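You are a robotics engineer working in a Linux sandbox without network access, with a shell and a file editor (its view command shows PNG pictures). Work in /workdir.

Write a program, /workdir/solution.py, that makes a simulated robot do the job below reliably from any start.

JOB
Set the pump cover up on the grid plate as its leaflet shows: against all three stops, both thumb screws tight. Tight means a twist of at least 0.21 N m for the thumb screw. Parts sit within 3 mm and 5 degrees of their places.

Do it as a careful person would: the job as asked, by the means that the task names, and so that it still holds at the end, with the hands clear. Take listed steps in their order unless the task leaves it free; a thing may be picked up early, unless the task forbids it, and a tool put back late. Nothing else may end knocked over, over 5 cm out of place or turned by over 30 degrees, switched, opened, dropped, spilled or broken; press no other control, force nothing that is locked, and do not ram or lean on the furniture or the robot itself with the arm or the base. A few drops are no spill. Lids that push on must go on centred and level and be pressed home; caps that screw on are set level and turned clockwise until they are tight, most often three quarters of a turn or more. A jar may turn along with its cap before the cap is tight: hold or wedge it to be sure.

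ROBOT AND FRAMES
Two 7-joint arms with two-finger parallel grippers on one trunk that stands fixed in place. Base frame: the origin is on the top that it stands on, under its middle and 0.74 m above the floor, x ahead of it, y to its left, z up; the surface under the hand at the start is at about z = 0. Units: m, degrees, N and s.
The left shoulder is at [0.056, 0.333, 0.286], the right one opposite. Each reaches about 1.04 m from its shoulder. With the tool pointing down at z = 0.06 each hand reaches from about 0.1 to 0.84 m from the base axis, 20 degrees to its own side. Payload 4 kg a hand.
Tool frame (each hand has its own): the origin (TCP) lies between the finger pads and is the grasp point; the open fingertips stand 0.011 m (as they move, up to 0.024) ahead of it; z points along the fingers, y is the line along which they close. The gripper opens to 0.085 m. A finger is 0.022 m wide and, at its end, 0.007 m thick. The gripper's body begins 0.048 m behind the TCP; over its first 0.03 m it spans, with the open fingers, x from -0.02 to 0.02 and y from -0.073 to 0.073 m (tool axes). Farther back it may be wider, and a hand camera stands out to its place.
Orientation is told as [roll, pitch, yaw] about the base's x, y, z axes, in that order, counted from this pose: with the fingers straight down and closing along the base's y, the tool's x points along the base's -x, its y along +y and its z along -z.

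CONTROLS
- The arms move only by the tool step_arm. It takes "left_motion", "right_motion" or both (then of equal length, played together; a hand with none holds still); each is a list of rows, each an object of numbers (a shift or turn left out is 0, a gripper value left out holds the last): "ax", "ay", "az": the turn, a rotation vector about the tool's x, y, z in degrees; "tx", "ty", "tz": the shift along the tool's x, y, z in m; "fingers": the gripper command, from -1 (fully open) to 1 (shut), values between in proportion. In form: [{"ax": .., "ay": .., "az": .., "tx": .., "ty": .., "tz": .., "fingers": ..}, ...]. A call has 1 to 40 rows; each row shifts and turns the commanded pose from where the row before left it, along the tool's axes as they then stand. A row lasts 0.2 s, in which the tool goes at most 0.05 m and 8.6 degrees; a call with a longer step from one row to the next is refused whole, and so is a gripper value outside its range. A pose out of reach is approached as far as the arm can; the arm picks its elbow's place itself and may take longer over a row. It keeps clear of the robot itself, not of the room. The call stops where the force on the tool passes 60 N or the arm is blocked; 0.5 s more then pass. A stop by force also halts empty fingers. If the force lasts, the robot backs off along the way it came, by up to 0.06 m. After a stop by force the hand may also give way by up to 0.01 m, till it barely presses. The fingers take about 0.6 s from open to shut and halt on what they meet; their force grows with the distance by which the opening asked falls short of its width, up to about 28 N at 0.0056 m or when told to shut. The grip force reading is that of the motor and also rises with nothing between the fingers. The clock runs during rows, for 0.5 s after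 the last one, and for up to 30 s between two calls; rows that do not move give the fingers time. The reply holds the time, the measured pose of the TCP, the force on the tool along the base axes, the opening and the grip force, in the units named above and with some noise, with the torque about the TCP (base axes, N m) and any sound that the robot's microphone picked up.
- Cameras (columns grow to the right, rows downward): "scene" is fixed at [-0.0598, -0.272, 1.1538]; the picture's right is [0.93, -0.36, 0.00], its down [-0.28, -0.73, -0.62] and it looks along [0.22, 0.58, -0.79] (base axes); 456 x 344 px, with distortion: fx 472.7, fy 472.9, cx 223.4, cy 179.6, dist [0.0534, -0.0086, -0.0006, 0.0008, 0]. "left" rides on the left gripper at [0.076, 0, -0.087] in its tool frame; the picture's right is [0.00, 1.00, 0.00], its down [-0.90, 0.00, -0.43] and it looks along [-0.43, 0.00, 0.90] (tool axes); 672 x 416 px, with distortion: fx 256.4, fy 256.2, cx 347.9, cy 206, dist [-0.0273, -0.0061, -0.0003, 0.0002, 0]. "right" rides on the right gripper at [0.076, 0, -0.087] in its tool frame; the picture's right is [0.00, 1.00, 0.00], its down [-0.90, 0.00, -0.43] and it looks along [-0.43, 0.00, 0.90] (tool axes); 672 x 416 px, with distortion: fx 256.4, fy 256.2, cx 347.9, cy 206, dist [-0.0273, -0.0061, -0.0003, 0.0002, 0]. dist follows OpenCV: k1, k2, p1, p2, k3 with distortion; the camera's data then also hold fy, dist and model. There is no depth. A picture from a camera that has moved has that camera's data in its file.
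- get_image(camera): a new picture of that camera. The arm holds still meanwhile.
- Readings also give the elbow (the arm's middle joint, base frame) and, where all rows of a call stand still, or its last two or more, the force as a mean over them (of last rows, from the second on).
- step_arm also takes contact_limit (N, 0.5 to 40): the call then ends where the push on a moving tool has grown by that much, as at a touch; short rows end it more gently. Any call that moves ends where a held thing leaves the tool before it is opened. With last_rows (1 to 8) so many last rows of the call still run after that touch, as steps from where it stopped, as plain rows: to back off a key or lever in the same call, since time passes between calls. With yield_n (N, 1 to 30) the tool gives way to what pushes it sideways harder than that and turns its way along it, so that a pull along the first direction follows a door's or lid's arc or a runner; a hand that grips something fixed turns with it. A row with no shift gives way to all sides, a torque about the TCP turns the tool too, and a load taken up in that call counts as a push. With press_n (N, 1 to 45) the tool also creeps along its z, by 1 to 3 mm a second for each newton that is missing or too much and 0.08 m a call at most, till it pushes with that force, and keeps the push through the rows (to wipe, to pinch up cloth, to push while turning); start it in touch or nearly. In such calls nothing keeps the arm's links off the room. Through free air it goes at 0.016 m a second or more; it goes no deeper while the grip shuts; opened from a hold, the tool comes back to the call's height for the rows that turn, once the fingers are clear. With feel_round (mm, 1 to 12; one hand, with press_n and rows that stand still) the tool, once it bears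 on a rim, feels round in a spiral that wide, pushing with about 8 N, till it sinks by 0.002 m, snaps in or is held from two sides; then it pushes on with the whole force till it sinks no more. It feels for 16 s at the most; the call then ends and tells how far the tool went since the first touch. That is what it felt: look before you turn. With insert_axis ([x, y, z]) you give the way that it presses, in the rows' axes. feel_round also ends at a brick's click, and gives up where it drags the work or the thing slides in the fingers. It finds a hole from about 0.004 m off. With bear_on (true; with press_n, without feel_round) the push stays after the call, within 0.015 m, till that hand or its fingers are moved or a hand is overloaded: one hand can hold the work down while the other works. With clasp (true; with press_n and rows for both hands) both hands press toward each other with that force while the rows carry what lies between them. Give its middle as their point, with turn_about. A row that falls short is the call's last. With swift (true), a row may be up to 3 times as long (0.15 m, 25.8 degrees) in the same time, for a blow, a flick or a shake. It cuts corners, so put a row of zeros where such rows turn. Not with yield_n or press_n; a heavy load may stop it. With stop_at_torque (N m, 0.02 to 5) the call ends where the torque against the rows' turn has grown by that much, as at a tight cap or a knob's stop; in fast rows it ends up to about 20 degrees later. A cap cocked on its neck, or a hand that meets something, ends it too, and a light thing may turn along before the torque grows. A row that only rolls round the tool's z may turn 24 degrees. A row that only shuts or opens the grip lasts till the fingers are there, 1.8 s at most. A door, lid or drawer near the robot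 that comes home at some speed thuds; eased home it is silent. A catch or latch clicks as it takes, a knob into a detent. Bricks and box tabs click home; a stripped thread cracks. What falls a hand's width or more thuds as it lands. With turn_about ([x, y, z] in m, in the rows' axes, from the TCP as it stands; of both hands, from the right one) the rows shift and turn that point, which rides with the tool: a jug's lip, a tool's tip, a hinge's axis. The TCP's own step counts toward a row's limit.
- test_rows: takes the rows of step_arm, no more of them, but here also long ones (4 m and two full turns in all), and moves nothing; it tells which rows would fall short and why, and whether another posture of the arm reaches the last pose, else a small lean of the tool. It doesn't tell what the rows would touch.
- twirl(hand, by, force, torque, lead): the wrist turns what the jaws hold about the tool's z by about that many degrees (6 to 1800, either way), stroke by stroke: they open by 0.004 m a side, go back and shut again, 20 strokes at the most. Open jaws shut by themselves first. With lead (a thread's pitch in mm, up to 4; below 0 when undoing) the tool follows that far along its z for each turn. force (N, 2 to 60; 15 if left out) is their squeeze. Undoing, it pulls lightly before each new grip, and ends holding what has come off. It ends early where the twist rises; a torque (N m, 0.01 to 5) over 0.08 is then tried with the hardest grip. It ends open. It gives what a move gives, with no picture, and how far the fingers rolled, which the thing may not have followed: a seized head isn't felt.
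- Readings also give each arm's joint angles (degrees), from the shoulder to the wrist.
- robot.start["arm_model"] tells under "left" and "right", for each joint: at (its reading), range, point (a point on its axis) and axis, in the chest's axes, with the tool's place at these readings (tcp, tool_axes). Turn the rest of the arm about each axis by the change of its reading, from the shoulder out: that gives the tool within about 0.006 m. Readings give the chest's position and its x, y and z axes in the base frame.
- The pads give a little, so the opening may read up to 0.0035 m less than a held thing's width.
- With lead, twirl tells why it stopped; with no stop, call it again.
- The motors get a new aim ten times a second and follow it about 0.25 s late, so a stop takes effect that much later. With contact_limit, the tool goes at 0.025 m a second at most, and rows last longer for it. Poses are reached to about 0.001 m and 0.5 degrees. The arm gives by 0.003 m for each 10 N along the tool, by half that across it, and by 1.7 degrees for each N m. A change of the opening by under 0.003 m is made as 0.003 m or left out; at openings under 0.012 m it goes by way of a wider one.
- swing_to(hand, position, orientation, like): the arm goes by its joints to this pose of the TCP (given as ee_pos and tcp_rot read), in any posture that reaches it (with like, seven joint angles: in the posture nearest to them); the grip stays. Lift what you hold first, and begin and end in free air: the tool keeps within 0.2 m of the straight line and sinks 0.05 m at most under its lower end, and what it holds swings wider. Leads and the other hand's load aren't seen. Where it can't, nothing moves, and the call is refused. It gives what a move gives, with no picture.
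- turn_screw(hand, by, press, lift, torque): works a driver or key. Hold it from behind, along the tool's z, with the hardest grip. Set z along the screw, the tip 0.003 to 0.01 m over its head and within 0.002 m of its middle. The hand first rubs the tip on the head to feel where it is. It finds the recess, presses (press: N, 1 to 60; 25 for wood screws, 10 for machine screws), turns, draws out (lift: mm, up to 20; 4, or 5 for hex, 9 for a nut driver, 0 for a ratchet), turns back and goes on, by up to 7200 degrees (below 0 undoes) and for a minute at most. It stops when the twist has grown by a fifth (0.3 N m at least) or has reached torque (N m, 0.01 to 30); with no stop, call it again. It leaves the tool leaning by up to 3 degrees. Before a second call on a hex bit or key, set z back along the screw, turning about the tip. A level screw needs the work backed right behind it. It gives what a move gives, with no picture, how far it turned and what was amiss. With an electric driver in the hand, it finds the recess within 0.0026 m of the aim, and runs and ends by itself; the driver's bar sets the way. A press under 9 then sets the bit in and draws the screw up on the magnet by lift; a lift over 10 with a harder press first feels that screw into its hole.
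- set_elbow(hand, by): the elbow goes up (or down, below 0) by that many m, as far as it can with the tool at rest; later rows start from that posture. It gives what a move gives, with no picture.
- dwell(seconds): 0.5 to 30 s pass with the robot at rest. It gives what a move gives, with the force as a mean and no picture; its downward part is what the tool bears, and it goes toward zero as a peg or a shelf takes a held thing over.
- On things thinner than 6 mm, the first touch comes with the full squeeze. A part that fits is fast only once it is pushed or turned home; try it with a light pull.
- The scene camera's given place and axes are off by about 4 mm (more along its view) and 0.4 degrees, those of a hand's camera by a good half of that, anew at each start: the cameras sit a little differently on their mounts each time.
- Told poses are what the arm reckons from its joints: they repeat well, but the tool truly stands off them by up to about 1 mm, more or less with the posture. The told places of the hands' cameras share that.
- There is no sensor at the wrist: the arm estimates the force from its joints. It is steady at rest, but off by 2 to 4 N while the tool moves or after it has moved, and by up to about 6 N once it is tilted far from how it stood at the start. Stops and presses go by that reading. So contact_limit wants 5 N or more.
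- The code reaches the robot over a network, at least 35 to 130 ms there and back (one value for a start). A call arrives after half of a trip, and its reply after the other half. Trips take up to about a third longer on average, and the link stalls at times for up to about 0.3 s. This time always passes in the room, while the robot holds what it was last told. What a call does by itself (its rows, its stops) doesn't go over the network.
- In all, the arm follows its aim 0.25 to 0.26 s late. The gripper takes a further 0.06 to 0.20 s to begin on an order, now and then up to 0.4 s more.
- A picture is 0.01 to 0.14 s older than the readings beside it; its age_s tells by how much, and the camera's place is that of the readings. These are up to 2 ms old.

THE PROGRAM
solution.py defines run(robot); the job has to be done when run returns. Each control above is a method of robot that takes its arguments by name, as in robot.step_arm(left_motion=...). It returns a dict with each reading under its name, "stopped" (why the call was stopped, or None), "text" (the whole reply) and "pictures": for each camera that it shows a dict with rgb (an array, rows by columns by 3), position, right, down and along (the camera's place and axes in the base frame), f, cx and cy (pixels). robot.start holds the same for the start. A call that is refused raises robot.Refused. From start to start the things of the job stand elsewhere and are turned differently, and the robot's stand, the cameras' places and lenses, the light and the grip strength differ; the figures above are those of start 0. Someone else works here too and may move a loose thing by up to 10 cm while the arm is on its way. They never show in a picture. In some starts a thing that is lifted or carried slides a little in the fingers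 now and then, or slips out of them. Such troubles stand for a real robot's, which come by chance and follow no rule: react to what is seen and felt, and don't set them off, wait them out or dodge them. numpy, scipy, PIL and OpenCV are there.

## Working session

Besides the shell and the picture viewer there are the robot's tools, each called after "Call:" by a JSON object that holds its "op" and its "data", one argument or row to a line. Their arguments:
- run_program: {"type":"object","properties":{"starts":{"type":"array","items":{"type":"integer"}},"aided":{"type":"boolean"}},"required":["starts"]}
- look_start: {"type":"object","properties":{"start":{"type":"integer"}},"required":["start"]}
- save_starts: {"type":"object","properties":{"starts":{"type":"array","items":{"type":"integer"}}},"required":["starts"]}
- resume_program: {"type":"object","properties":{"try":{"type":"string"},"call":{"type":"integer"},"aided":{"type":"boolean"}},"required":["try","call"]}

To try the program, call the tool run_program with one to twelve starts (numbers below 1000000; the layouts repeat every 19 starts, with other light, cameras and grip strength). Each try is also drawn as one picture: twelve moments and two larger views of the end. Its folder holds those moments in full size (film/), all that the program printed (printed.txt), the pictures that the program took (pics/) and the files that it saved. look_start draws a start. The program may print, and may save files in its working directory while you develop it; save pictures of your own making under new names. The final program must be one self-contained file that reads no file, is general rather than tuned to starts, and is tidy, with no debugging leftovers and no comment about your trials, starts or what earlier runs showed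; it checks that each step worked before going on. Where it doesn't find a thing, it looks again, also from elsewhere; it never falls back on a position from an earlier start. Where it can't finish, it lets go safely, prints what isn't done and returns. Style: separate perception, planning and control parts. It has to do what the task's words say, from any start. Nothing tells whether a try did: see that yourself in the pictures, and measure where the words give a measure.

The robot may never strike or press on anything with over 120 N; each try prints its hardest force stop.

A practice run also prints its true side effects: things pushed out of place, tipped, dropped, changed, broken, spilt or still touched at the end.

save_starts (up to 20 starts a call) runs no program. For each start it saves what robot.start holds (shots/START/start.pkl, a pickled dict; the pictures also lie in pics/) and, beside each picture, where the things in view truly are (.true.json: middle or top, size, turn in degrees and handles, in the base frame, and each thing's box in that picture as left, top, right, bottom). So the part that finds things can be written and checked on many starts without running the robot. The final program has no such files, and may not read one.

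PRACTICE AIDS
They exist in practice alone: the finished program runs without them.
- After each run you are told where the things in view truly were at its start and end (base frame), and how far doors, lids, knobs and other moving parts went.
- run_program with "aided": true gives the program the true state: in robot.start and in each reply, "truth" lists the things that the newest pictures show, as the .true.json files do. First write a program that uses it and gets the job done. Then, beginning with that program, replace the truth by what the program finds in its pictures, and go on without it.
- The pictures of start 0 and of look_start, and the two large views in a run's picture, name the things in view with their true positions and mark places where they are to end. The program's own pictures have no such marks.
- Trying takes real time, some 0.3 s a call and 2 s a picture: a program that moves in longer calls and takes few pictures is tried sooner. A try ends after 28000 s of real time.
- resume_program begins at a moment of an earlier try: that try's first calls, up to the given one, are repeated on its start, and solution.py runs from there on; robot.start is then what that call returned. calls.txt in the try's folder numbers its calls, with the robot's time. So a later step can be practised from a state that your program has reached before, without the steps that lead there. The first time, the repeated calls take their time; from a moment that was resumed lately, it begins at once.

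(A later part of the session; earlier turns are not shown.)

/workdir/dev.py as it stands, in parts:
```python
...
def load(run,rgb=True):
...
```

```bash
cd /workdir && cat src/30_arm.py src/32_room.py src/34_views.py src/40_arm.py
```

```text
# ======================================================================================
# Planning: the robot's body
# ======================================================================================

class Chain:
    """Kinematics of one arm. Every method takes arrays of postures, in radians."""
    AXIS_OF_JOINT = (2, 1, 2, 1, 2, 1, 2)

    def __init__(self, model, chest):
        self.limits = np.radians(model["range"])
        carry, points, self.signs = ORIGIN, [], np.ones(7)
        for i, index in enumerate(self.AXIS_OF_JOINT):
            point, axis = chest + model["point"][i], unit(model["axis"][i])
            points.append(carry(point))
            self.signs[i] = np.sign((carry.R @ axis)[index])
            back = rotation(-axis * np.radians(model["at"][i]))
            carry = carry * Pose(point - back @ point, back)
        points.append(carry(chest + model["tcp"]))
        self.base, self.shoulder = points[0], points[1]
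        self.links = np.diff(points, axis=0)
        self.tool_axes = np.round(carry.R @ np.transpose(model["tool_axes"]))
        self.upper, self.fore, self.hand = np.diff(np.array(points)[1::2, 2])

    def forward(self, q):
        """The joints' points and the TCP, the joints' axes and the tool's orientation."""
        R = np.broadcast_to(np.eye(3), q.shape[:-1] + (3, 3))
        points, axes = [np.broadcast_to(self.base, q.shape[:-1] + (3,))], []
        for i, index in enumerate(self.AXIS_OF_JOINT):
            axes.append(R[..., index] * self.signs[i])
            R = R @ turn_about(index, q[..., i] * self.signs[i])
            points.append(points[-1] + R @ self.links[i])
        return np.stack(points, -2), np.stack(axes, -2), R @ self.tool_axes

    def tool(self, q):
        points, _, R = self.forward(q)
        return Pose(points[-1], R)

    def solve(self, q, p, R, rounds=4):
        """The postures nearest to q that reach these poses, and whether they do."""
        for step in range(rounds + 1):
            points, axes, now = self.forward(q)
            turn = 0.5 * np.cross(now, R, axis=-2).sum(-1)
            error = np.concatenate([p - points[:, -1], 0.3 * turn], -1)
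            if step == rounds:
                return q, np.linalg.norm(error, axis=-1) < 5e-4
            J = np.concatenate([np.cross(axes, points[:, -1:] - points[:, :-1]), 0.3 * axes], -1)
            gain = np.linalg.solve(J.transpose(0, 2, 1) @ J + 2e-5 * np.eye(6), error[..., None])
            q = q + np.clip((J @ gain)[..., 0], -0.4, 0.4)

    def slack(self, q):
        """How far the joint that is nearest to an end of its range is from it."""
        return np.minimum(q - self.limits[:, 0], self.limits[:, 1] - q).min(-1)

    def postures(self, p, R, swivels=np.radians(np.arange(-104, 105, 16))):
        """Postures for several tool poses, each with the index of the pose it reaches."""
        reach = p - self.hand * R[..., 2] - self.shoulder
        span = np.linalg.norm(reach, axis=-1)
        index = np.flatnonzero((span < self.upper + self.fore - 0.004) & (span > 0.235))
        index, swivel, arm_flip, wrist_flip = (
            a.ravel() for a in np.meshgrid(index, swivels, [1, -1], [1, -1], indexing="ij"))
        reach, span = reach[index], span[index, None]
        along = reach / span
        above = unit(UP - along * along[:, 2:])
        out = np.cos(swivel)[:, None] * above + np.sin(swivel)[:, None] * np.cross(along, above)
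        foot = (self.upper ** 2 - self.fore ** 2 + span ** 2) / (2 * span)
        elbow = along * foot + out * np.sqrt(np.maximum(self.upper ** 2 - foot ** 2, 0))
        q = np.zeros((len(index), 7))

        def aim(direction, flip):
            return (np.arctan2(flip * direction[:, 1], flip * direction[:, 0]),
                    flip * np.arccos(np.clip(direction[:, 2], -1, 1)))

        q[:, 0], q[:, 1] = aim(elbow / self.upper, arm_flip)
        frame = turn_about(2, q[:, 0]) @ turn_about(1, q[:, 1])
        q[:, 2], q[:, 3] = aim(np.einsum("nji,nj->ni", frame, unit(reach - elbow)), 1)
        frame = frame @ turn_about(2, q[:, 2]) @ turn_about(1, q[:, 3])
        left = frame.transpose(0, 2, 1) @ R[index] @ self.tool_axes.T
        q[:, 4], q[:, 5] = aim(left[..., 2], wrist_flip)
        q[:, 6] = np.arctan2(wrist_flip * left[:, 2, 1], -wrist_flip * left[:, 2, 0])
        q *= self.signs
        keep = self.slack(q) > 0
        index = index[keep]
        q, reached = self.solve(q[keep], p[index], R[index])
        keep = reached & (self.slack(q) > MIN_SLACK)
        return q[keep], index[keep]


MIN_SLACK = np.radians(4.0)
FULL_OPENING = 0.085
CAMERA_IN_TOOL = Pose(np.array([0.076, 0.0, -0.087]), rotation([0, -0.445, 0]) @ turn_about(2, np.pi / 2))

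# Balls that cover the robot: (x, y, z, radius), or for an arm (joint, share of the way to
# the next joint, radius).
ARM_BALLS = np.array(
    [(1, s, r) for s, r in ((0, .068), (.33, .058), (.66, .05))]
    + [(2, s, r) for s, r in ((0, .05), (.33, .052), (.66, .06))]
    + [(3, s, r) for s, r in ((0, .068), (.33, .058), (.66, .048))]
    + [(4, s, r) for s, r in ((0, .042), (.5, .048))]
    + [(5, s, r) for s, r in ((0, .052), (.3, .046), (.6, .042))])
HAND_BALLS = np.array(
    [(0, 0, -.16, .042), (0, 0, -.12, .042), (.05, .022, -.152, .032), (.05, -.022, -.152, .032),
     (.082, 0, -.098, .022), (-.042, 0, -.1, .024), (0, 0, -.075, .028), (0, 0, 0, .026)]
    + [(0, side * y, z, r) for side in (1, -1)
       for y, z, r in ((.045, -.08, .032), (.05, -.042, .027), (.04, -.003, .02))])
MAST_BALLS = np.array(
    [(0, 0, z, .046) for z in (.015, .055)]
    + [(x, 0, .092, .028) for x in np.arange(-.09, .07, .025)]
    + [(-.163 * s, 0, .1 + .62 * s, .026) for s in np.linspace(0, 1, 22)]
    + [(-.15, 0, .8, .05), (-.13, 0, .86, .07)])


def fingertip(opening):
    """How far the fingertips stand ahead of the TCP."""
    return min(0.024, np.sqrt(0.0571 ** 2 - (opening / 2 - 0.0049) ** 2) - 0.032)


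def hand_boxes(opening):
    """The gripper as boxes (low corner, high corner) in the tool frame, fingertips first."""
    half, tip = opening / 2, fingertip(opening)
    knuckle = 0.062 + 0.011 * opening / FULL_OPENING
    pairs = [((-.011, half, tip - .016), (.011, half + .0085, tip)),
             ((-.011, half, tip - .037), (.011, half + .0125, tip - .016)),
             ((-.0195, half, tip - .062), (.0195, half + .032, tip - .038))]
    boxes = []
    for low, high in pairs:
        boxes += [(low, high), ((low[0], -high[1], low[2]), (high[0], -low[1], high[2]))]
    boxes += [((-.02, -knuckle, -.1), (.02, knuckle, -.048)),
              ((-.037, -.037, -.18), (.037, .037, -.097)),
              ((-.056, -.02, -.119), (-.03, .02, -.082)),
              ((.035, -.045, -.17), (.077, .045, -.135)),
              ((.066, -.015, -.114), (.1, .015, -.081))]
    return np.array(boxes)


def hand_skin(opening):
    """Points on the gripper, and how far each has to stay above whatever lies below it."""
    points, gaps = [], []
    for i, (low, high) in enumerate(hand_boxes(opening)):
        points.append(box_skin(low, high, 0.006 if i < 4 else 0.011))
        gaps.append(np.full(len(points[-1]), 0.0005 if i < 4 else 0.004))
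    return np.concatenate(points), np.concatenate(gaps)


def carry_all(p, R, points):
    """The same points as each of several poses carries them."""
    return p[:, None] + points @ R.transpose(0, 2, 1)


def ball_gaps(centres, radii, balls):
    """The least gap between each of several sets of balls and one fixed set."""
    squares = ((centres ** 2).sum(-1)[..., None] - 2 * centres @ balls[:, :3].T
               + (balls[:, :3] ** 2).sum(-1))
    return (np.sqrt(np.maximum(squares, 0)) - radii[:, None] - balls[:, 3]).min((-1, -2))


def body_balls(chain, q, load=np.zeros((0, 4))):
    """Centres and radii of the balls that cover an arm, its hand and its load."""
    points, _, R = chain.forward(q)
    joint, share = ARM_BALLS[:, 0].astype(int), ARM_BALLS[:, 1:2]
    arm = points[:, joint] * (1 - share) + points[:, joint + 1] * share
    hand = np.concatenate([HAND_BALLS, load])
    return (np.concatenate([arm, carry_all(points[:, -1], R, hand[:, :3])], 1),
            np.concatenate([ARM_BALLS[:, 2], hand[:, 3]]))


def column_balls(chain):
    return np.array([(*chain.base[:2], z, 0.052) for z in np.arange(0.02, 0.25, 0.032)])


# ======================================================================================
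# Planning: free space and paths
# ======================================================================================

TRAVEL_FLOOR = 0.10
LEAFLET_FOOT, LEAFLET_LEFT, LEAFLET_TOP, LEAFLET_LEAN = 0.222, -0.215, 0.27, np.radians(33.0)
LEFT_WALL, BACK_WALL = -0.385, 0.41


def wall_gaps(plate, points):
    """How far points are from the walls and from the row of leaflets behind the plate."""
    u, v, _ = np.moveaxis((points - plate.p) @ plate.R, -1, 0)
    z = points[..., 2]
    face = (LEAFLET_FOOT - v) * np.cos(LEAFLET_LEAN) + z * np.sin(LEAFLET_LEAN)
    beside = np.hypot(np.maximum(LEAFLET_LEFT - u, 0), np.maximum(face, 0))
    leaflet = np.maximum(np.where(beside > 0, beside, face), z - LEAFLET_TOP)
    return np.minimum(leaflet, np.minimum(u - LEFT_WALL, BACK_WALL - v))


class FreeSpace:
    """Where one arm, with its load, is clear of the room and of the rest of the robot."""

    def __init__(self, chain, plate, other_chain, other_posture, load=np.zeros((0, 4))):
        self.chain, self.plate, self.load = chain, plate, load
        centres, radii = body_balls(other_chain, other_posture[None])
        self.fixed = np.concatenate(
            [MAST_BALLS, column_balls(other_chain), np.column_stack([centres[0], radii])])
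        self.column = column_balls(chain)

    def gaps(self, q, floor=0.0):
        """The least gap in each posture, with the hand kept above the floor height."""
        centres, radii = body_balls(self.chain, q, self.load)
        arm = len(ARM_BALLS)
        undersides = centres[..., 2] - radii
        folded = (np.linalg.norm(centres[:, arm - 2:, None] - centres[:, None, :6], axis=-1)
                  - radii[arm - 2:, None] - radii[:6])
        gaps = [ball_gaps(centres[:, 1:], radii[1:], self.fixed),
                ball_gaps(centres[:, 6:], radii[6:], self.column),
                folded.min((1, 2)), undersides[:, :arm - 1].min(1) - 0.06]
        if floor:
            gaps.append(undersides[:, arm - 1:].min(1) - floor + 0.02)
        if self.plate is not None:
            gaps.append((wall_gaps(self.plate, centres[:, 1:]) - radii[1:]).min(1))
        return np.min(gaps, 0)

    def floor_lift(self, q):
        """How far the hand has to rise from each posture to be at travelling height."""
        centres, radii = body_balls(self.chain, q, self.load)
        return TRAVEL_FLOOR + 0.003 - (centres[..., 2] - radii)[:, len(ARM_BALLS) - 1:].min(1)

    def passable(self, starts, ends, least):
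        """Whether straight moves of the joints from the starts to the ends stay clear."""
        starts, ends = np.broadcast_arrays(np.atleast_2d(starts), np.atleast_2d(ends))
        count = 2 + int(np.abs(ends - starts).max() / 0.06)
        alive = np.arange(len(starts))
        shares = np.linspace(0, 1, count + 1)[1:]
        for batch in (shares[i::4] for i in (2, 0, 1, 3)):
            if len(alive) and len(batch):
                q = starts[alive, None] + batch[:, None] * (ends - starts)[alive, None]
                gaps = self.gaps(q.reshape(-1, 7), TRAVEL_FLOOR).reshape(len(alive), -1)
                alive = alive[gaps.min(1) > least]
        return np.isin(np.arange(len(starts)), alive)

    def path(self, start, goal):
        """Postures that lead from start to goal by clear straight moves, or None."""
        least = min(0.015, self.gaps(np.array([start, goal]), TRAVEL_FLOOR).min() - 0.004)
        if self.passable(start, goal, least)[0]:
            return [goal]
        chance = np.random.default_rng(0)
        low, high = (self.chain.limits + [0.1, -0.1]).T
        heads, tails = [], []
        for spread in (0.15, 0.3, 0.5, 0.8, 1.2):
            vias = start + chance.uniform(0, 1, (120, 1)) * (goal - start)
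            vias = np.clip(vias + chance.normal(0, spread, vias.shape), low, high)
            vias = vias[self.gaps(vias, TRAVEL_FLOOR) > 0.02]
            if not len(vias):
                continue
            from_start, to_goal = self.passable(start, vias, least), self.passable(goal, vias, least)
            routes = [[via, goal] for via in vias[from_start & to_goal]]
            heads += list(vias[from_start])
            tails += list(vias[to_goal])
            if not routes and heads and tails:
                pairs = sorted(itertools.product(heads, tails),
                               key=lambda pair: travel(start, *pair, goal))[:100]
                clear = self.passable(*np.transpose(pairs, (1, 0, 2)), least)
                routes = [[*pair, goal] for pair, ok in zip(pairs, clear) if ok]
            if routes:
                return min(routes, key=lambda route: travel(start, *route))
        return None


def travel(*postures):
    """The cost of going through these postures: mostly the turn of the busiest joint."""
    steps = [np.abs(b - a) for a, b in zip(postures, postures[1:])]
    return sum(step.max(-1) + 0.15 * step.sum(-1) for step in steps)


def swings(chain, start, end):
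    """A straight move of the joints, cut into pieces in which the tool strays little."""
    shares = np.linspace(0, 1, 15)[:, None]
    track = chain.forward(start + shares * (end - start))[0][:, -1]
    stray = np.linalg.norm(track - (track[0] + shares * (track[-1] - track[0])), axis=1).max()
    if stray < 0.16 and track[:, 2].min() > min(track[0, 2], track[-1, 2]) - 0.035:
        return [end]
    middle = (start + end) / 2
    return swings(chain, start, middle) + swings(chain, middle, end)


# ======================================================================================
# Planning: where to look from, and where to wait
# ======================================================================================

FEW_SWIVELS = np.radians([-75, -50, -25, 0, 25, 50, 75])


def strain(chain, q):
    """A cost for postures near the end of a joint's range."""
    return 4.0 * np.maximum(0.35 - chain.slack(q), 0)


def nearest_postures(space, now, p, R, swivels=FEW_SWIVELS):
    """For each tool pose that the arm can hold at travelling height, its cheapest posture."""
    q, index = space.chain.postures(p, R, swivels)
    cost = travel(now, q) + strain(space.chain, q)
    clear = np.flatnonzero(space.gaps(q, TRAVEL_FLOOR) > 0.018) if len(q) else index
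    order = clear[np.argsort(cost[clear])]
    best = order[np.sort(np.unique(index[order], return_index=True)[1])]
    return q[best], index[best], cost[best]


def parking_postures(space, now):
    """Postures with the hand high over the arm's own side, the cheapest first."""
    y = space.chain.base[1]
    poses = [((x, y * side, z), turn_about(1, -pitch) @ TOOL_DOWN @ turn_about(2, roll))
             for x, side, z in ((.36, 1, .62), (.42, 1, .72), (.36, 1.2, .62))
             for pitch in np.radians([40, 65, 90]) for roll in np.radians(range(0, 360, 30))]
    p, R = (np.array(column) for column in zip(*poses))
    return nearest_postures(space, now, p, R, np.radians([-30, -15, 0, 15, 30]))[0]


def aimed_tools(targets, distances, tilts, chance):
    """Tool poses whose camera has each target clear of the fingers, from a random side."""
    count = len(targets)
    frames = (turn_about(2, chance.uniform(-np.pi, np.pi, count)) @ turn_about(0, np.pi - tilts)
              @ turn_about(2, chance.uniform(-np.pi, np.pi, count)))
    places = targets - frames[..., 2] * distances[:, None]
    R = frames @ turn_about(0, -0.25) @ CAMERA_IN_TOOL.R.T
    return places - R @ CAMERA_IN_TOOL.p, R


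def sight_of(space, camera, q, points, opening=FULL_OPENING):
    """For each posture, which points its camera sees past the robot, and where it stands."""
    joints, _, R = space.chain.forward(q)
    places, frames = joints[:, -1] + R @ CAMERA_IN_TOOL.p, R @ CAMERA_IN_TOOL.R
    lines = points - places[:, None]
    pixels = camera.lens.pixels(lines @ frames)
    size = np.array(camera.lens.shape[::-1])
    seen = (sample(camera.beside_hand(opening), pixels) > 0) & ((pixels > 20) & (pixels < size - 20)).all(-1)
    lengths = np.linalg.norm(lines, axis=-1)
    blockers = np.concatenate([space.fixed, space.column])
    blockers = blockers[blockers[:, 2] < 0.5]
    for i in range(len(q)):
        offsets = blockers[:, :3] - places[i]
        along = np.clip(lines[i] @ offsets.T / lengths[i, :, None], 0, lengths[i, :, None])
        seen[i] &= ((offsets ** 2).sum(1) - along ** 2 > blockers[:, 3] ** 2).all(1)
    return seen, places


def coverage(points, places, seen, earlier):
    """How much views from these places add to what earlier (place, seen) views gave each point."""
    lines = places[:, None] - points
    distance = np.linalg.norm(lines, axis=-1)
    worth = seen * np.clip((0.56 - distance) / 0.2, 0, 1) * np.clip((lines[..., 2] / distance - 0.5) / 0.2, 0, 1)
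    for place, gained in earlier:
        apart = np.arccos(np.clip((unit(lines) * unit(place - points)).sum(-1), -1, 1))
        worth *= 1 - np.minimum(gained * 2, 1) * np.clip(1 - apart / 0.45, 0, 1)
    return worth


def survey_postures(space, camera, now, points, wanted, earlier, chance, most=10):
    """Postures from which the points are seen as often as wanted, from different sides."""
    count = 700
    targets = points[chance.integers(len(points), size=count)]
    tools = aimed_tools(targets, chance.uniform(0.24, 0.42, count), chance.uniform(0, 0.65, count), chance)
    q, _ = space.chain.postures(*tools, FEW_SWIVELS)
    q = q[(space.gaps(q, TRAVEL_FLOOR + 0.03) > 0.02) & (space.chain.slack(q) > 0.1)]
    q = q[np.argsort(travel(now, q) + chance.uniform(0, 3, len(q)))[:900]]
    seen, places = sight_of(space, camera, q, points)
    worth = coverage(points, places, seen, earlier)
    missing = np.maximum(wanted - sum(gained for _, gained in earlier), 0) * np.ones(len(points))
    chosen = []
    while len(chosen) < most and len(q):
        gain = (np.minimum(worth, missing) * missing / wanted).sum(1)
        best = np.argmax(gain / (1.5 + travel(now, q)))
        if gain[best] < 0.012 * len(points):
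            break
        now, gained = q[best], worth[best].copy()
        chosen.append(now)
        earlier.append((places[best], gained))
        missing = np.maximum(missing - gained, 0)
        worth = coverage(points, places, seen, earlier)
    return chosen


# ======================================================================================
# Control: the arms
# ======================================================================================

class Setback(Exception):
    """A step did not work; the job may go on in another way."""


class Arm:
    """One arm with its gripper and camera, and its latest readings."""

    def __init__(self, rig, side):
        start = rig.robot.start
        self.rig, self.side = rig, side
        self.chain = Chain(start["arm_model"][side], np.array(start["chest position"]))
        self.camera = Camera(start["pictures"][side])
        self.read(start)

    def read(self, reply):
        def reading(name):
            return np.array(reply[f"{self.side}_{name}"], float)

        if f"{self.side}_ee_pos" in reply:
            turn = Rotation.from_euler("xyz", reading("tcp_rot"), degrees=True).as_matrix()
            self.pose = Pose(reading("ee_pos"), turn @ TOOL_DOWN)
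            self.posture = np.radians(reading("joint angles"))
            self.opening = float(reading("opening"))
            self.force = np.array(reply.get(f"{self.side}_mean force", reading("ft_force")), float)
            self.moment = reading("moment")

    def play(self, rows, **options):
        return self.rig.call("step_arm", **{f"{self.side}_motion": rows}, **options)

    def swing(self, posture):
        goal = self.chain.tool(posture)
        angles = Rotation.from_matrix(goal.R @ TOOL_DOWN).as_euler("xyz", degrees=True)
        reply = self.rig.call("swing_to", hand=self.side, position=goal.p.tolist(),
                              orientation=angles.tolist(), like=np.degrees(posture).tolist())
        if reply["stopped"]:
            raise Setback(f"the {self.side} arm was stopped: {reply['stopped']}")

    def picture(self):
        picture = self.rig.call("get_image", camera=self.side)["pictures"][self.side]
        return View(self.camera, picture, self.pose, self.opening)


class Rig:
    """The robot's two arms."""

    def __init__(self, robot):
        self.robot = robot
        self.arms = [Arm(self, side) for side in ("left", "right")]

    def call(self, name, **arguments):
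        try:
            reply = getattr(self.robot, name)(**arguments)
        except self.robot.Refused as refusal:
            raise Setback(f"{name} was refused: {refusal}") from None
        for arm in self.arms:
            arm.read(reply)
        return reply

    def other(self, arm):
        return self.arms[arm is self.arms[0]]
```

```bash
cd /workdir && cat dev.py tv.py t1.py exp/e2.py build.sh; ls runs shots | head -80
```

```text
import pickle, copy, glob, time as _time
import numpy as np
class Logged:
    def __init__(s, robot):
        s.r=robot; s.Refused=robot.Refused; s.start=robot.start; s.f=open('log.pkl','wb'); s.n=0
        s.put('start',{},robot.start,True)
    def put(s,name,kw,o,keep=False):
        if isinstance(o,dict):
            o=dict(o)
            if not keep: o['pictures']={k:{a:b for a,b in v.items() if a!='rgb'} for k,v in o.get('pictures',{}).items()}
            if 'truth' in o: s.truth=o['truth']
        pickle.dump((name,kw,o),s.f); s.f.flush()
    def __getattr__(s,name):
        def f(**kw):
            try: o=getattr(s.r,name)(**kw)
            except s.Refused as e:
                s.put(name,kw,str(e)); raise
            s.n+=1
            s.put(name,kw,o); return o
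        return f
def load(run,rgb=True):
    import cv2
    L=[];f=open(run+'/log.pkl','rb')
    while True:
        try: L.append(pickle.load(f))
        except EOFError: break
    files=[p for p in sorted(glob.glob(run+'/pics/*.png'),key=lambda p:int(p.split('/')[-1].split('_')[0]))]
    n=sum(len(o['pictures']) for _,_,o in L[1:] if isinstance(o,dict))
    files=files[len(files)-n:]
    for name,kw,o in L[1:]:
        if isinstance(o,dict):
            for k,v in o['pictures'].items():
                v['file']=files.pop(0); assert k in v['file']
                if rgb: v['rgb']=cv2.imread(v['file'])[:,:,::-1].copy()
    return L
class Replay:
    class Refused(Exception): pass
    class End(BaseException): pass
    def __init__(s,run,stop=None):
        s.L=load(run); s.start=s.L[0][2]; s.n=0; s.stop=stop or len(s.L)-1
    def __getattr__(s,name):
        def f(**kw):
            if s.n>=s.stop: raise s.End('end of log')
            s.n+=1; n,k,o=s.L[s.n]
            if n!=name: raise s.End(f'diverged at {s.n}: {name} vs {n}')
            if isinstance(o,str): raise s.Refused(o)
            return o
        return f
from solution import *
import dev
np.set_printoptions(precision=4,suppress=True,linewidth=160)
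def views_of(run):
    L=dev.load(run);st=L[0][2]
    class Rb: start=st
    rig=Rig(Rb);V=[];truth=None
    for n,k,o in L[1:]:
        if isinstance(o,str): continue
        for a in rig.arms: a.read(o)
        if 'truth' in o and o['truth']: truth=o['truth']
        if n=='get_image' and k['camera']!='scene':
            a=rig.arms[k['camera']=='right'];v=View(a.camera,o['pictures'][a.side],a.pose,a.opening);v.side=a.side;v.q=a.posture;v.age=o['pictures'][a.side]['age_s'];v.truth=truth;v.file=o['pictures'][a.side]['file'];V.append(v)
    return rig,V,st
def tile(ims,n,f='v/a.png'):
    h=max(i.shape[0] for i in ims);w=max(i.shape[1] for i in ims)
    ims=[cv2.copyMakeBorder(i,0,h-i.shape[0],0,w-i.shape[1],0) for i in ims]
    ims=ims+[ims[0]*0]*(-len(ims)%n)
    cv2.imwrite(f,np.vstack([np.hstack(ims[i:i+n]) for i in range(0,len(ims),n)]))
def calibrated(run):
    rig,V,st=views_of(run)
    plate=find_plate(V[:6]); P={}
    for a in rig.arms:
        S=[(v,*measure_grid(v,plate,0.008)) for v in V if v.side==a.side]
        S=[s for s in S if len(s[1])>=10]
        if S:
            a.camera.mount,P[a.side]=calibrate(S,plate)
            print(a.side,(a.camera.mount.p-CAMERA_IN_TOOL.p)*1e3,P[a.side].p,np.degrees(P[a.side].yaw))
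    return rig,V,st,P
def ready(run):
    import os,pickle
    f=run+'/cal.pkl'
    if not os.path.exists(f):
        rig,V,st,P=calibrated(run)
        pickle.dump(({a.side:(a.camera.mount.p,a.camera.mount.R) for a in rig.arms},{k:(p.p,p.R) for k,p in P.items()}),open(f,'wb'))
    M,P=pickle.load(open(f,'rb'));rig,V,st=views_of(run);P={k:Pose(*p) for k,p in P.items()}
    for a in rig.arms:
        a.camera.mount=Pose(*M[a.side])
        if a.side in P: a.camera.white=plate_colour([v for v in V if v.side==a.side],P[a.side])
    return rig,V,st,P
KN={k.name.split()[-1]:k for k in COUNTS}
def truth_of(V):
    T={}
    for v in V:
        for t in v.truth or []:
            if t['name'].split()[-1] in KN: T[tuple(t['centre'])]=t
    return list(T.values())
def bbox_centre(p): c=p.kind.corners; return p.pose((c.min(0)+c.max(0))/2)
def overlay(v,part,half=0.05,size=300):
    c=v.pixels(part.middle);h=half*v.scale(part.middle);k=size/2/h
    M=np.array([[k,0,size/2-k*c[0]],[0,k,size/2-k*c[1]]])
    im=cv2.warpAffine(v.rgb[:,:,::-1],M,(size,size),flags=cv2.INTER_CUBIC)
    for p in outline(part.kind,part.pose,v,True).pixels: cv2.circle(im,tuple(int(round(x*8)) for x in M@[*p,1]),6,(255,0,255),-1,cv2.LINE_AA,3)
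    return im
from tv import *
import time,sys
for run in sys.argv[1:] or ['007_start1','008_start6','008_start13','008_start14']:
    rig,V,st,P=ready('runs/'+run); pl=list(P.values())[0]; T=truth_of(V)
    t0=time.time(); S=V[:10]; votes=Votes(S,pl); print(run,'votes',time.time()-t0)
    for k in COUNTS:
        t0=time.time();F=find_parts(k,votes,S);out=[]
        for s,p in F:
            t=min([t for t in T if KN[t['name'].split()[-1]] is k],key=lambda t:np.linalg.norm(t['centre']-bbox_centre(p)))
            e=np.linalg.norm(bbox_centre(p)-t['centre'])*1e3
            out.append(f"{s:.2f} e{e:.1f} T{np.degrees(angle_between(p.pose.axis,UP)):.0f}/{t['tilt']}"+(f" y{wrap(np.degrees(p.pose.yaw)-t['yaw'],360/k.facets):.1f}" if k.facets else ''))
        print(f' {k.name} {time.time()-t0:.1f}s',' | '.join(out))
import sys,time; sys.path.insert(0,'/workdir'); import dev
def run(robot):
    np.set_printoptions(precision=4,suppress=True,linewidth=150)
    robot=dev.Logged(robot)
    rig=Rig(robot); L,R=rig.arms; st=robot.start
    V=[View(a.camera,st['pictures'][a.side],a.pose,a.opening) for a in rig.arms]+[View(Camera(st['pictures']['scene']),st['pictures']['scene'])]
    plate=find_plate(V); chance=np.random.default_rng(1)
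    def space(a): o=rig.other(a); return FreeSpace(a.chain,plate,o.chain,o.posture)
    def go(a,q):
        path=space(a).path(a.posture,q)
        if path is None: print('no path'); return False
        try:
            for w in path:
                for x in swings(a.chain,a.posture,w): a.swing(x)
        except Setback as e: print(e); return False
        return True
    def park(a):
        for q in parking_postures(space(a),a.posture)[:3]:
            if go(a,q): return
        print('cannot park')
    pts=plate(flat_grid(np.arange(-.37,.36,.03),np.arange(-.33,.22,.03),0).reshape(-1,3))
    fixed=np.concatenate([MAST_BALLS[:2],column_balls(L.chain),column_balls(R.chain)])
    pts=pts[np.linalg.norm(pts[:,None,:2]-fixed[:,:2],axis=-1).min(1)>0.06]
    earlier=[]
    T={}
    for arm in ([R,L] if plate.p[1]<0.2 else [L]):
        park(rig.other(arm))
        t=time.time()
        qs=survey_postures(space(arm),arm.camera,arm.posture,pts,2.5,earlier,chance)
        print(arm.side,len(qs),'plan',time.time()-t,'cover',np.percentile(sum(g for _,g in earlier),[0,2,5,10,50]))
        for q in qs:
            if go(arm,q): arm.picture()
        # plate views
        for k in range(6):
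            n=100
            p,Rr=aimed_tools(np.tile(plate.p,(n,1)),chance.uniform(.17,.23,n),chance.uniform(0,.6,n),chance)
            ok=np.abs(wrap(np.arctan2(Rr[:,1,0],Rr[:,0,0])-k*np.pi/3))<0.4
            q,i,c=nearest_postures(space(arm),arm.posture,p[ok],Rr[ok])
            if len(q) and go(arm,q[0]):
                arm.picture()
        things=[t for t in robot.truth if t['name'].split()[-1] in 'rest stop post cover strap screw tower'.split()]
        for t in things:
            c=np.array(t['centre'])
            if plate.p[1]<0.2 and (np.hypot(*(c-L.chain.base)[:2])>np.hypot(*(c-R.chain.base)[:2]))!=(arm is L): continue
            for tl in (0.1,0.75):
                n=60
                p,Rr=aimed_tools(np.tile(c,(n,1)),chance.uniform(.16,.22,n),chance.uniform(tl,tl+.25,n),chance)
                q,i,cc=nearest_postures(space(arm),arm.posture,p,Rr)
                if len(q) and go(arm,q[0]): arm.picture()
                else: print('no view',t['name'],c)
    if FINE:
        park(L)
        q,i,c=nearest_postures(space(R),R.posture,np.array([[0.3,-0.05,0.14]]),tool_turn(0)[None]); go(R,q[0])
        def show(s): print(s,R.pose.p,np.degrees(rotation_vector(R.pose.R@TOOL_DOWN)).round(1),R.force)
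        show('swing')
        for k in range(2): rig.call('dwell',seconds=0.5); show('dwell')
        for rows in [[{}],[dict(tz=0.03)],[{}],[dict(tx=0.0003)],[dict(tx=0.0003)],[dict(tx=-0.0003)],[dict(ty=0.0005)],[dict(ty=-0.0005)],[dict(ty=0.04)]*2,[{}],[dict(ty=-0.04)]*2+[{}],[{}],[dict(ax=0.3)],[dict(ax=-0.3)]]:
            R.play(rows); show(rows)
FINE=True
#!/bin/bash
cd /workdir
cat src/*.py "$@" > solution.py
runs:
002_start1
003_start1
004_start1
005_start1
006_start1
007_start1
008_start13
008_start14
008_start6

shots:
0
1
10
11
12
13
14
15
16
17
18
2
3
4
5
6
7
8
9
```

View /workdir/start0/pics/000_scene.png

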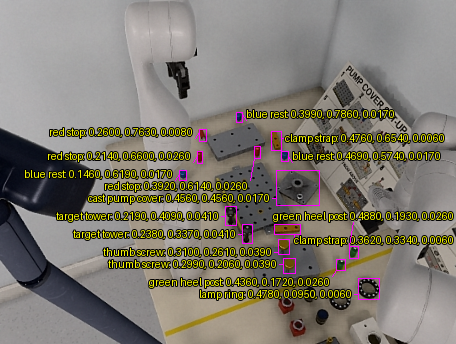

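```bash
cd /workdir && ls v runs/007_start1 runs/007_start1/pics | head -120; ls shots/1 shots/1/pics; python3 -c "
import json
print(json.dumps(json.load(open('shots/1/pics/000_scene.true.json')))[:1500])"
```

```text
runs/007_start1:
cal.pkl
calls.txt
film
film.png
log.pkl
pics
printed.txt
solution.py

runs/007_start1/pics:
000_left.json
000_left.png
000_right.json
000_right.png
000_scene.json
000_scene.png
004_right.json
004_right.png
007_right.json
007_right.png
009_right.json
009_right.png
011_right.json
011_right.png
014_right.json
014_right.png
016_right.json
016_right.png
019_right.json
019_right.png
021_right.json
021_right.png
024_right.json
024_right.png
026_right.json
026_right.png
029_right.json
029_right.png
031_right.json
031_right.png
034_right.json
034_right.png
036_right.json
036_right.png
042_right.json
042_right.png
044_right.json
044_right.png
048_right.json
048_right.png
051_right.json
051_right.png
054_right.json
054_right.png
057_right.json
057_right.png
060_right.json
060_right.png
064_right.json
064_right.png
068_right.json
068_right.png
071_right.json
071_right.png
074_right.json
074_right.png
078_right.json
078_right.png
082_right.json
082_right.png
084_right.json
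084_right.png
088_right.json
088_right.png
092_left.json
092_left.png
095_left.json
095_left.png
102_left.json
102_left.png
106_left.json
106_left.png
110_left.json
110_left.png
112_left.json
112_left.png
115_left.json
115_left.png
118_left.json
118_left.png
121_left.json
121_left.png
125_left.json
125_left.png
127_left.json
127_left.png
130_left.json
130_left.png
132_left.json
132_left.png
135_left.json
135_left.png
138_left.json
138_left.png
141_left.json
141_left.png
144_left.json
144_left.png

v:
a.png
b.png
scenes0.png
scenes12.png
shots/1:
pics
start.pkl

shots/1/pics:
000_left.json
000_left.png
000_left.true.json
000_right.json
000_right.png
000_right.true.json
000_scene.json
000_scene.png
000_scene.true.json
{"time_s": 0.0, "things": [{"name": "blue rest", "centre": [0.286, 0.386, 0.017], "size": [0.02, 0.02, 0.033], "yaw": 88.0, "tilt": 0, "foot_top_z": [0.0, 0.033], "box": [157, 119, 164, 130]}, {"name": "blue rest", "centre": [0.154, 0.086, 0.017], "size": [0.02, 0.02, 0.033], "yaw": -24.0, "tilt": 0, "foot_top_z": [0.0, 0.033], "box": [187, 218, 195, 229]}, {"name": "blue rest", "centre": [0.277, 0.232, 0.017], "size": [0.02, 0.02, 0.033], "yaw": 100.0, "tilt": 180, "foot_top_z": [0.0, 0.033], "box": [189, 155, 198, 166]}, {"name": "red stop", "centre": [0.197, 0.121, 0.026], "size": [0.016, 0.016, 0.051], "yaw": -165.0, "tilt": 0, "foot_top_z": [0.0, 0.051], "box": [192, 195, 199, 209]}, {"name": "red stop", "centre": [0.124, 0.218, 0.026], "size": [0.016, 0.016, 0.051], "yaw": -39.0, "tilt": 0, "foot_top_z": [0.0, 0.051], "box": [144, 186, 152, 200]}, {"name": "red stop", "centre": [0.404, 0.195, 0.026], "size": [0.016, 0.016, 0.051], "yaw": 102.0, "tilt": 0, "foot_top_z": [0.0, 0.051], "box": [235, 133, 241, 148]}, {"name": "cast pump cover", "centre": [0.475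, 0.07, 0.017], "size": [0.103, 0.094, 0.034], "yaw": -90.0, "tilt": 0, "foot_top_z": [0.0, 0.034], "box": [264, 140, 314, 181]}, {"name": "green heel post", "centre": [0.231, -0.085, 0.026], "size": [0.018, 0.018, 0.052], "yaw": 37.0, "tilt": 0, "foot_top_z": [0.0, 0.052], "box": [260, 247, 269, 259]}, {"name": "target tower", "centre": [0.164, -0.196, 0.041], "size": [0.03, 0.026, 0.081], "yaw": -161.0, "tilt": 0, "f
```

```bash
cd /workdir && ls runs/00[2-6]_start1/pics/*.png | head -80; cat runs/004_start1/calls.txt | head -40
```

```text
runs/002_start1/pics/000_left.png
runs/002_start1/pics/000_right.png
runs/002_start1/pics/000_scene.png
runs/003_start1/pics/000_left.png
runs/003_start1/pics/000_right.png
runs/003_start1/pics/000_scene.png
runs/003_start1/pics/004_left.png
runs/003_start1/pics/006_left.png
runs/003_start1/pics/008_left.png
runs/003_start1/pics/011_left.png
runs/003_start1/pics/012_scene.png
runs/004_start1/pics/000_left.png
runs/004_start1/pics/000_right.png
runs/004_start1/pics/000_scene.png
runs/004_start1/pics/005_left.png
runs/004_start1/pics/007_left.png
runs/004_start1/pics/009_left.png
runs/004_start1/pics/012_left.png
runs/004_start1/pics/014_left.png
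runs/004_start1/pics/016_left.png
runs/004_start1/pics/018_left.png
runs/004_start1/pics/021_left.png
runs/004_start1/pics/023_left.png
runs/004_start1/pics/025_left.png
runs/005_start1/pics/000_left.png
runs/005_start1/pics/000_right.png
runs/005_start1/pics/000_scene.png
runs/005_start1/pics/006_right.png
runs/005_start1/pics/008_right.png
runs/005_start1/pics/010_right.png
runs/005_start1/pics/012_right.png
runs/005_start1/pics/015_left.png
runs/006_start1/pics/000_left.png
runs/006_start1/pics/000_right.png
runs/006_start1/pics/000_scene.png
runs/006_start1/pics/003_right.png
runs/006_start1/pics/007_right.png
runs/006_start1/pics/011_right.png
runs/006_start1/pics/014_right.png
1 4.3 s step_arm
2 5.8 s step_arm
3 7.8 s step_arm
4 7.8 s get_image
5 9.0 s step_arm
6 9.1 s get_image
7 10.5 s step_arm
8 10.6 s get_image
9 11.8 s step_arm
10 11.9 s get_image
11 12.9 s step_arm
12 13.0 s get_image
13 14.2 s step_arm
14 14.2 s get_image
15 15.4 s step_arm
16 15.7 s get_image
17 17.0 s step_arm
18 17.1 s get_image
19 18.3 s step_arm
20 18.4 s get_image
21 20.0 s step_arm
22 20.1 s get_image
```

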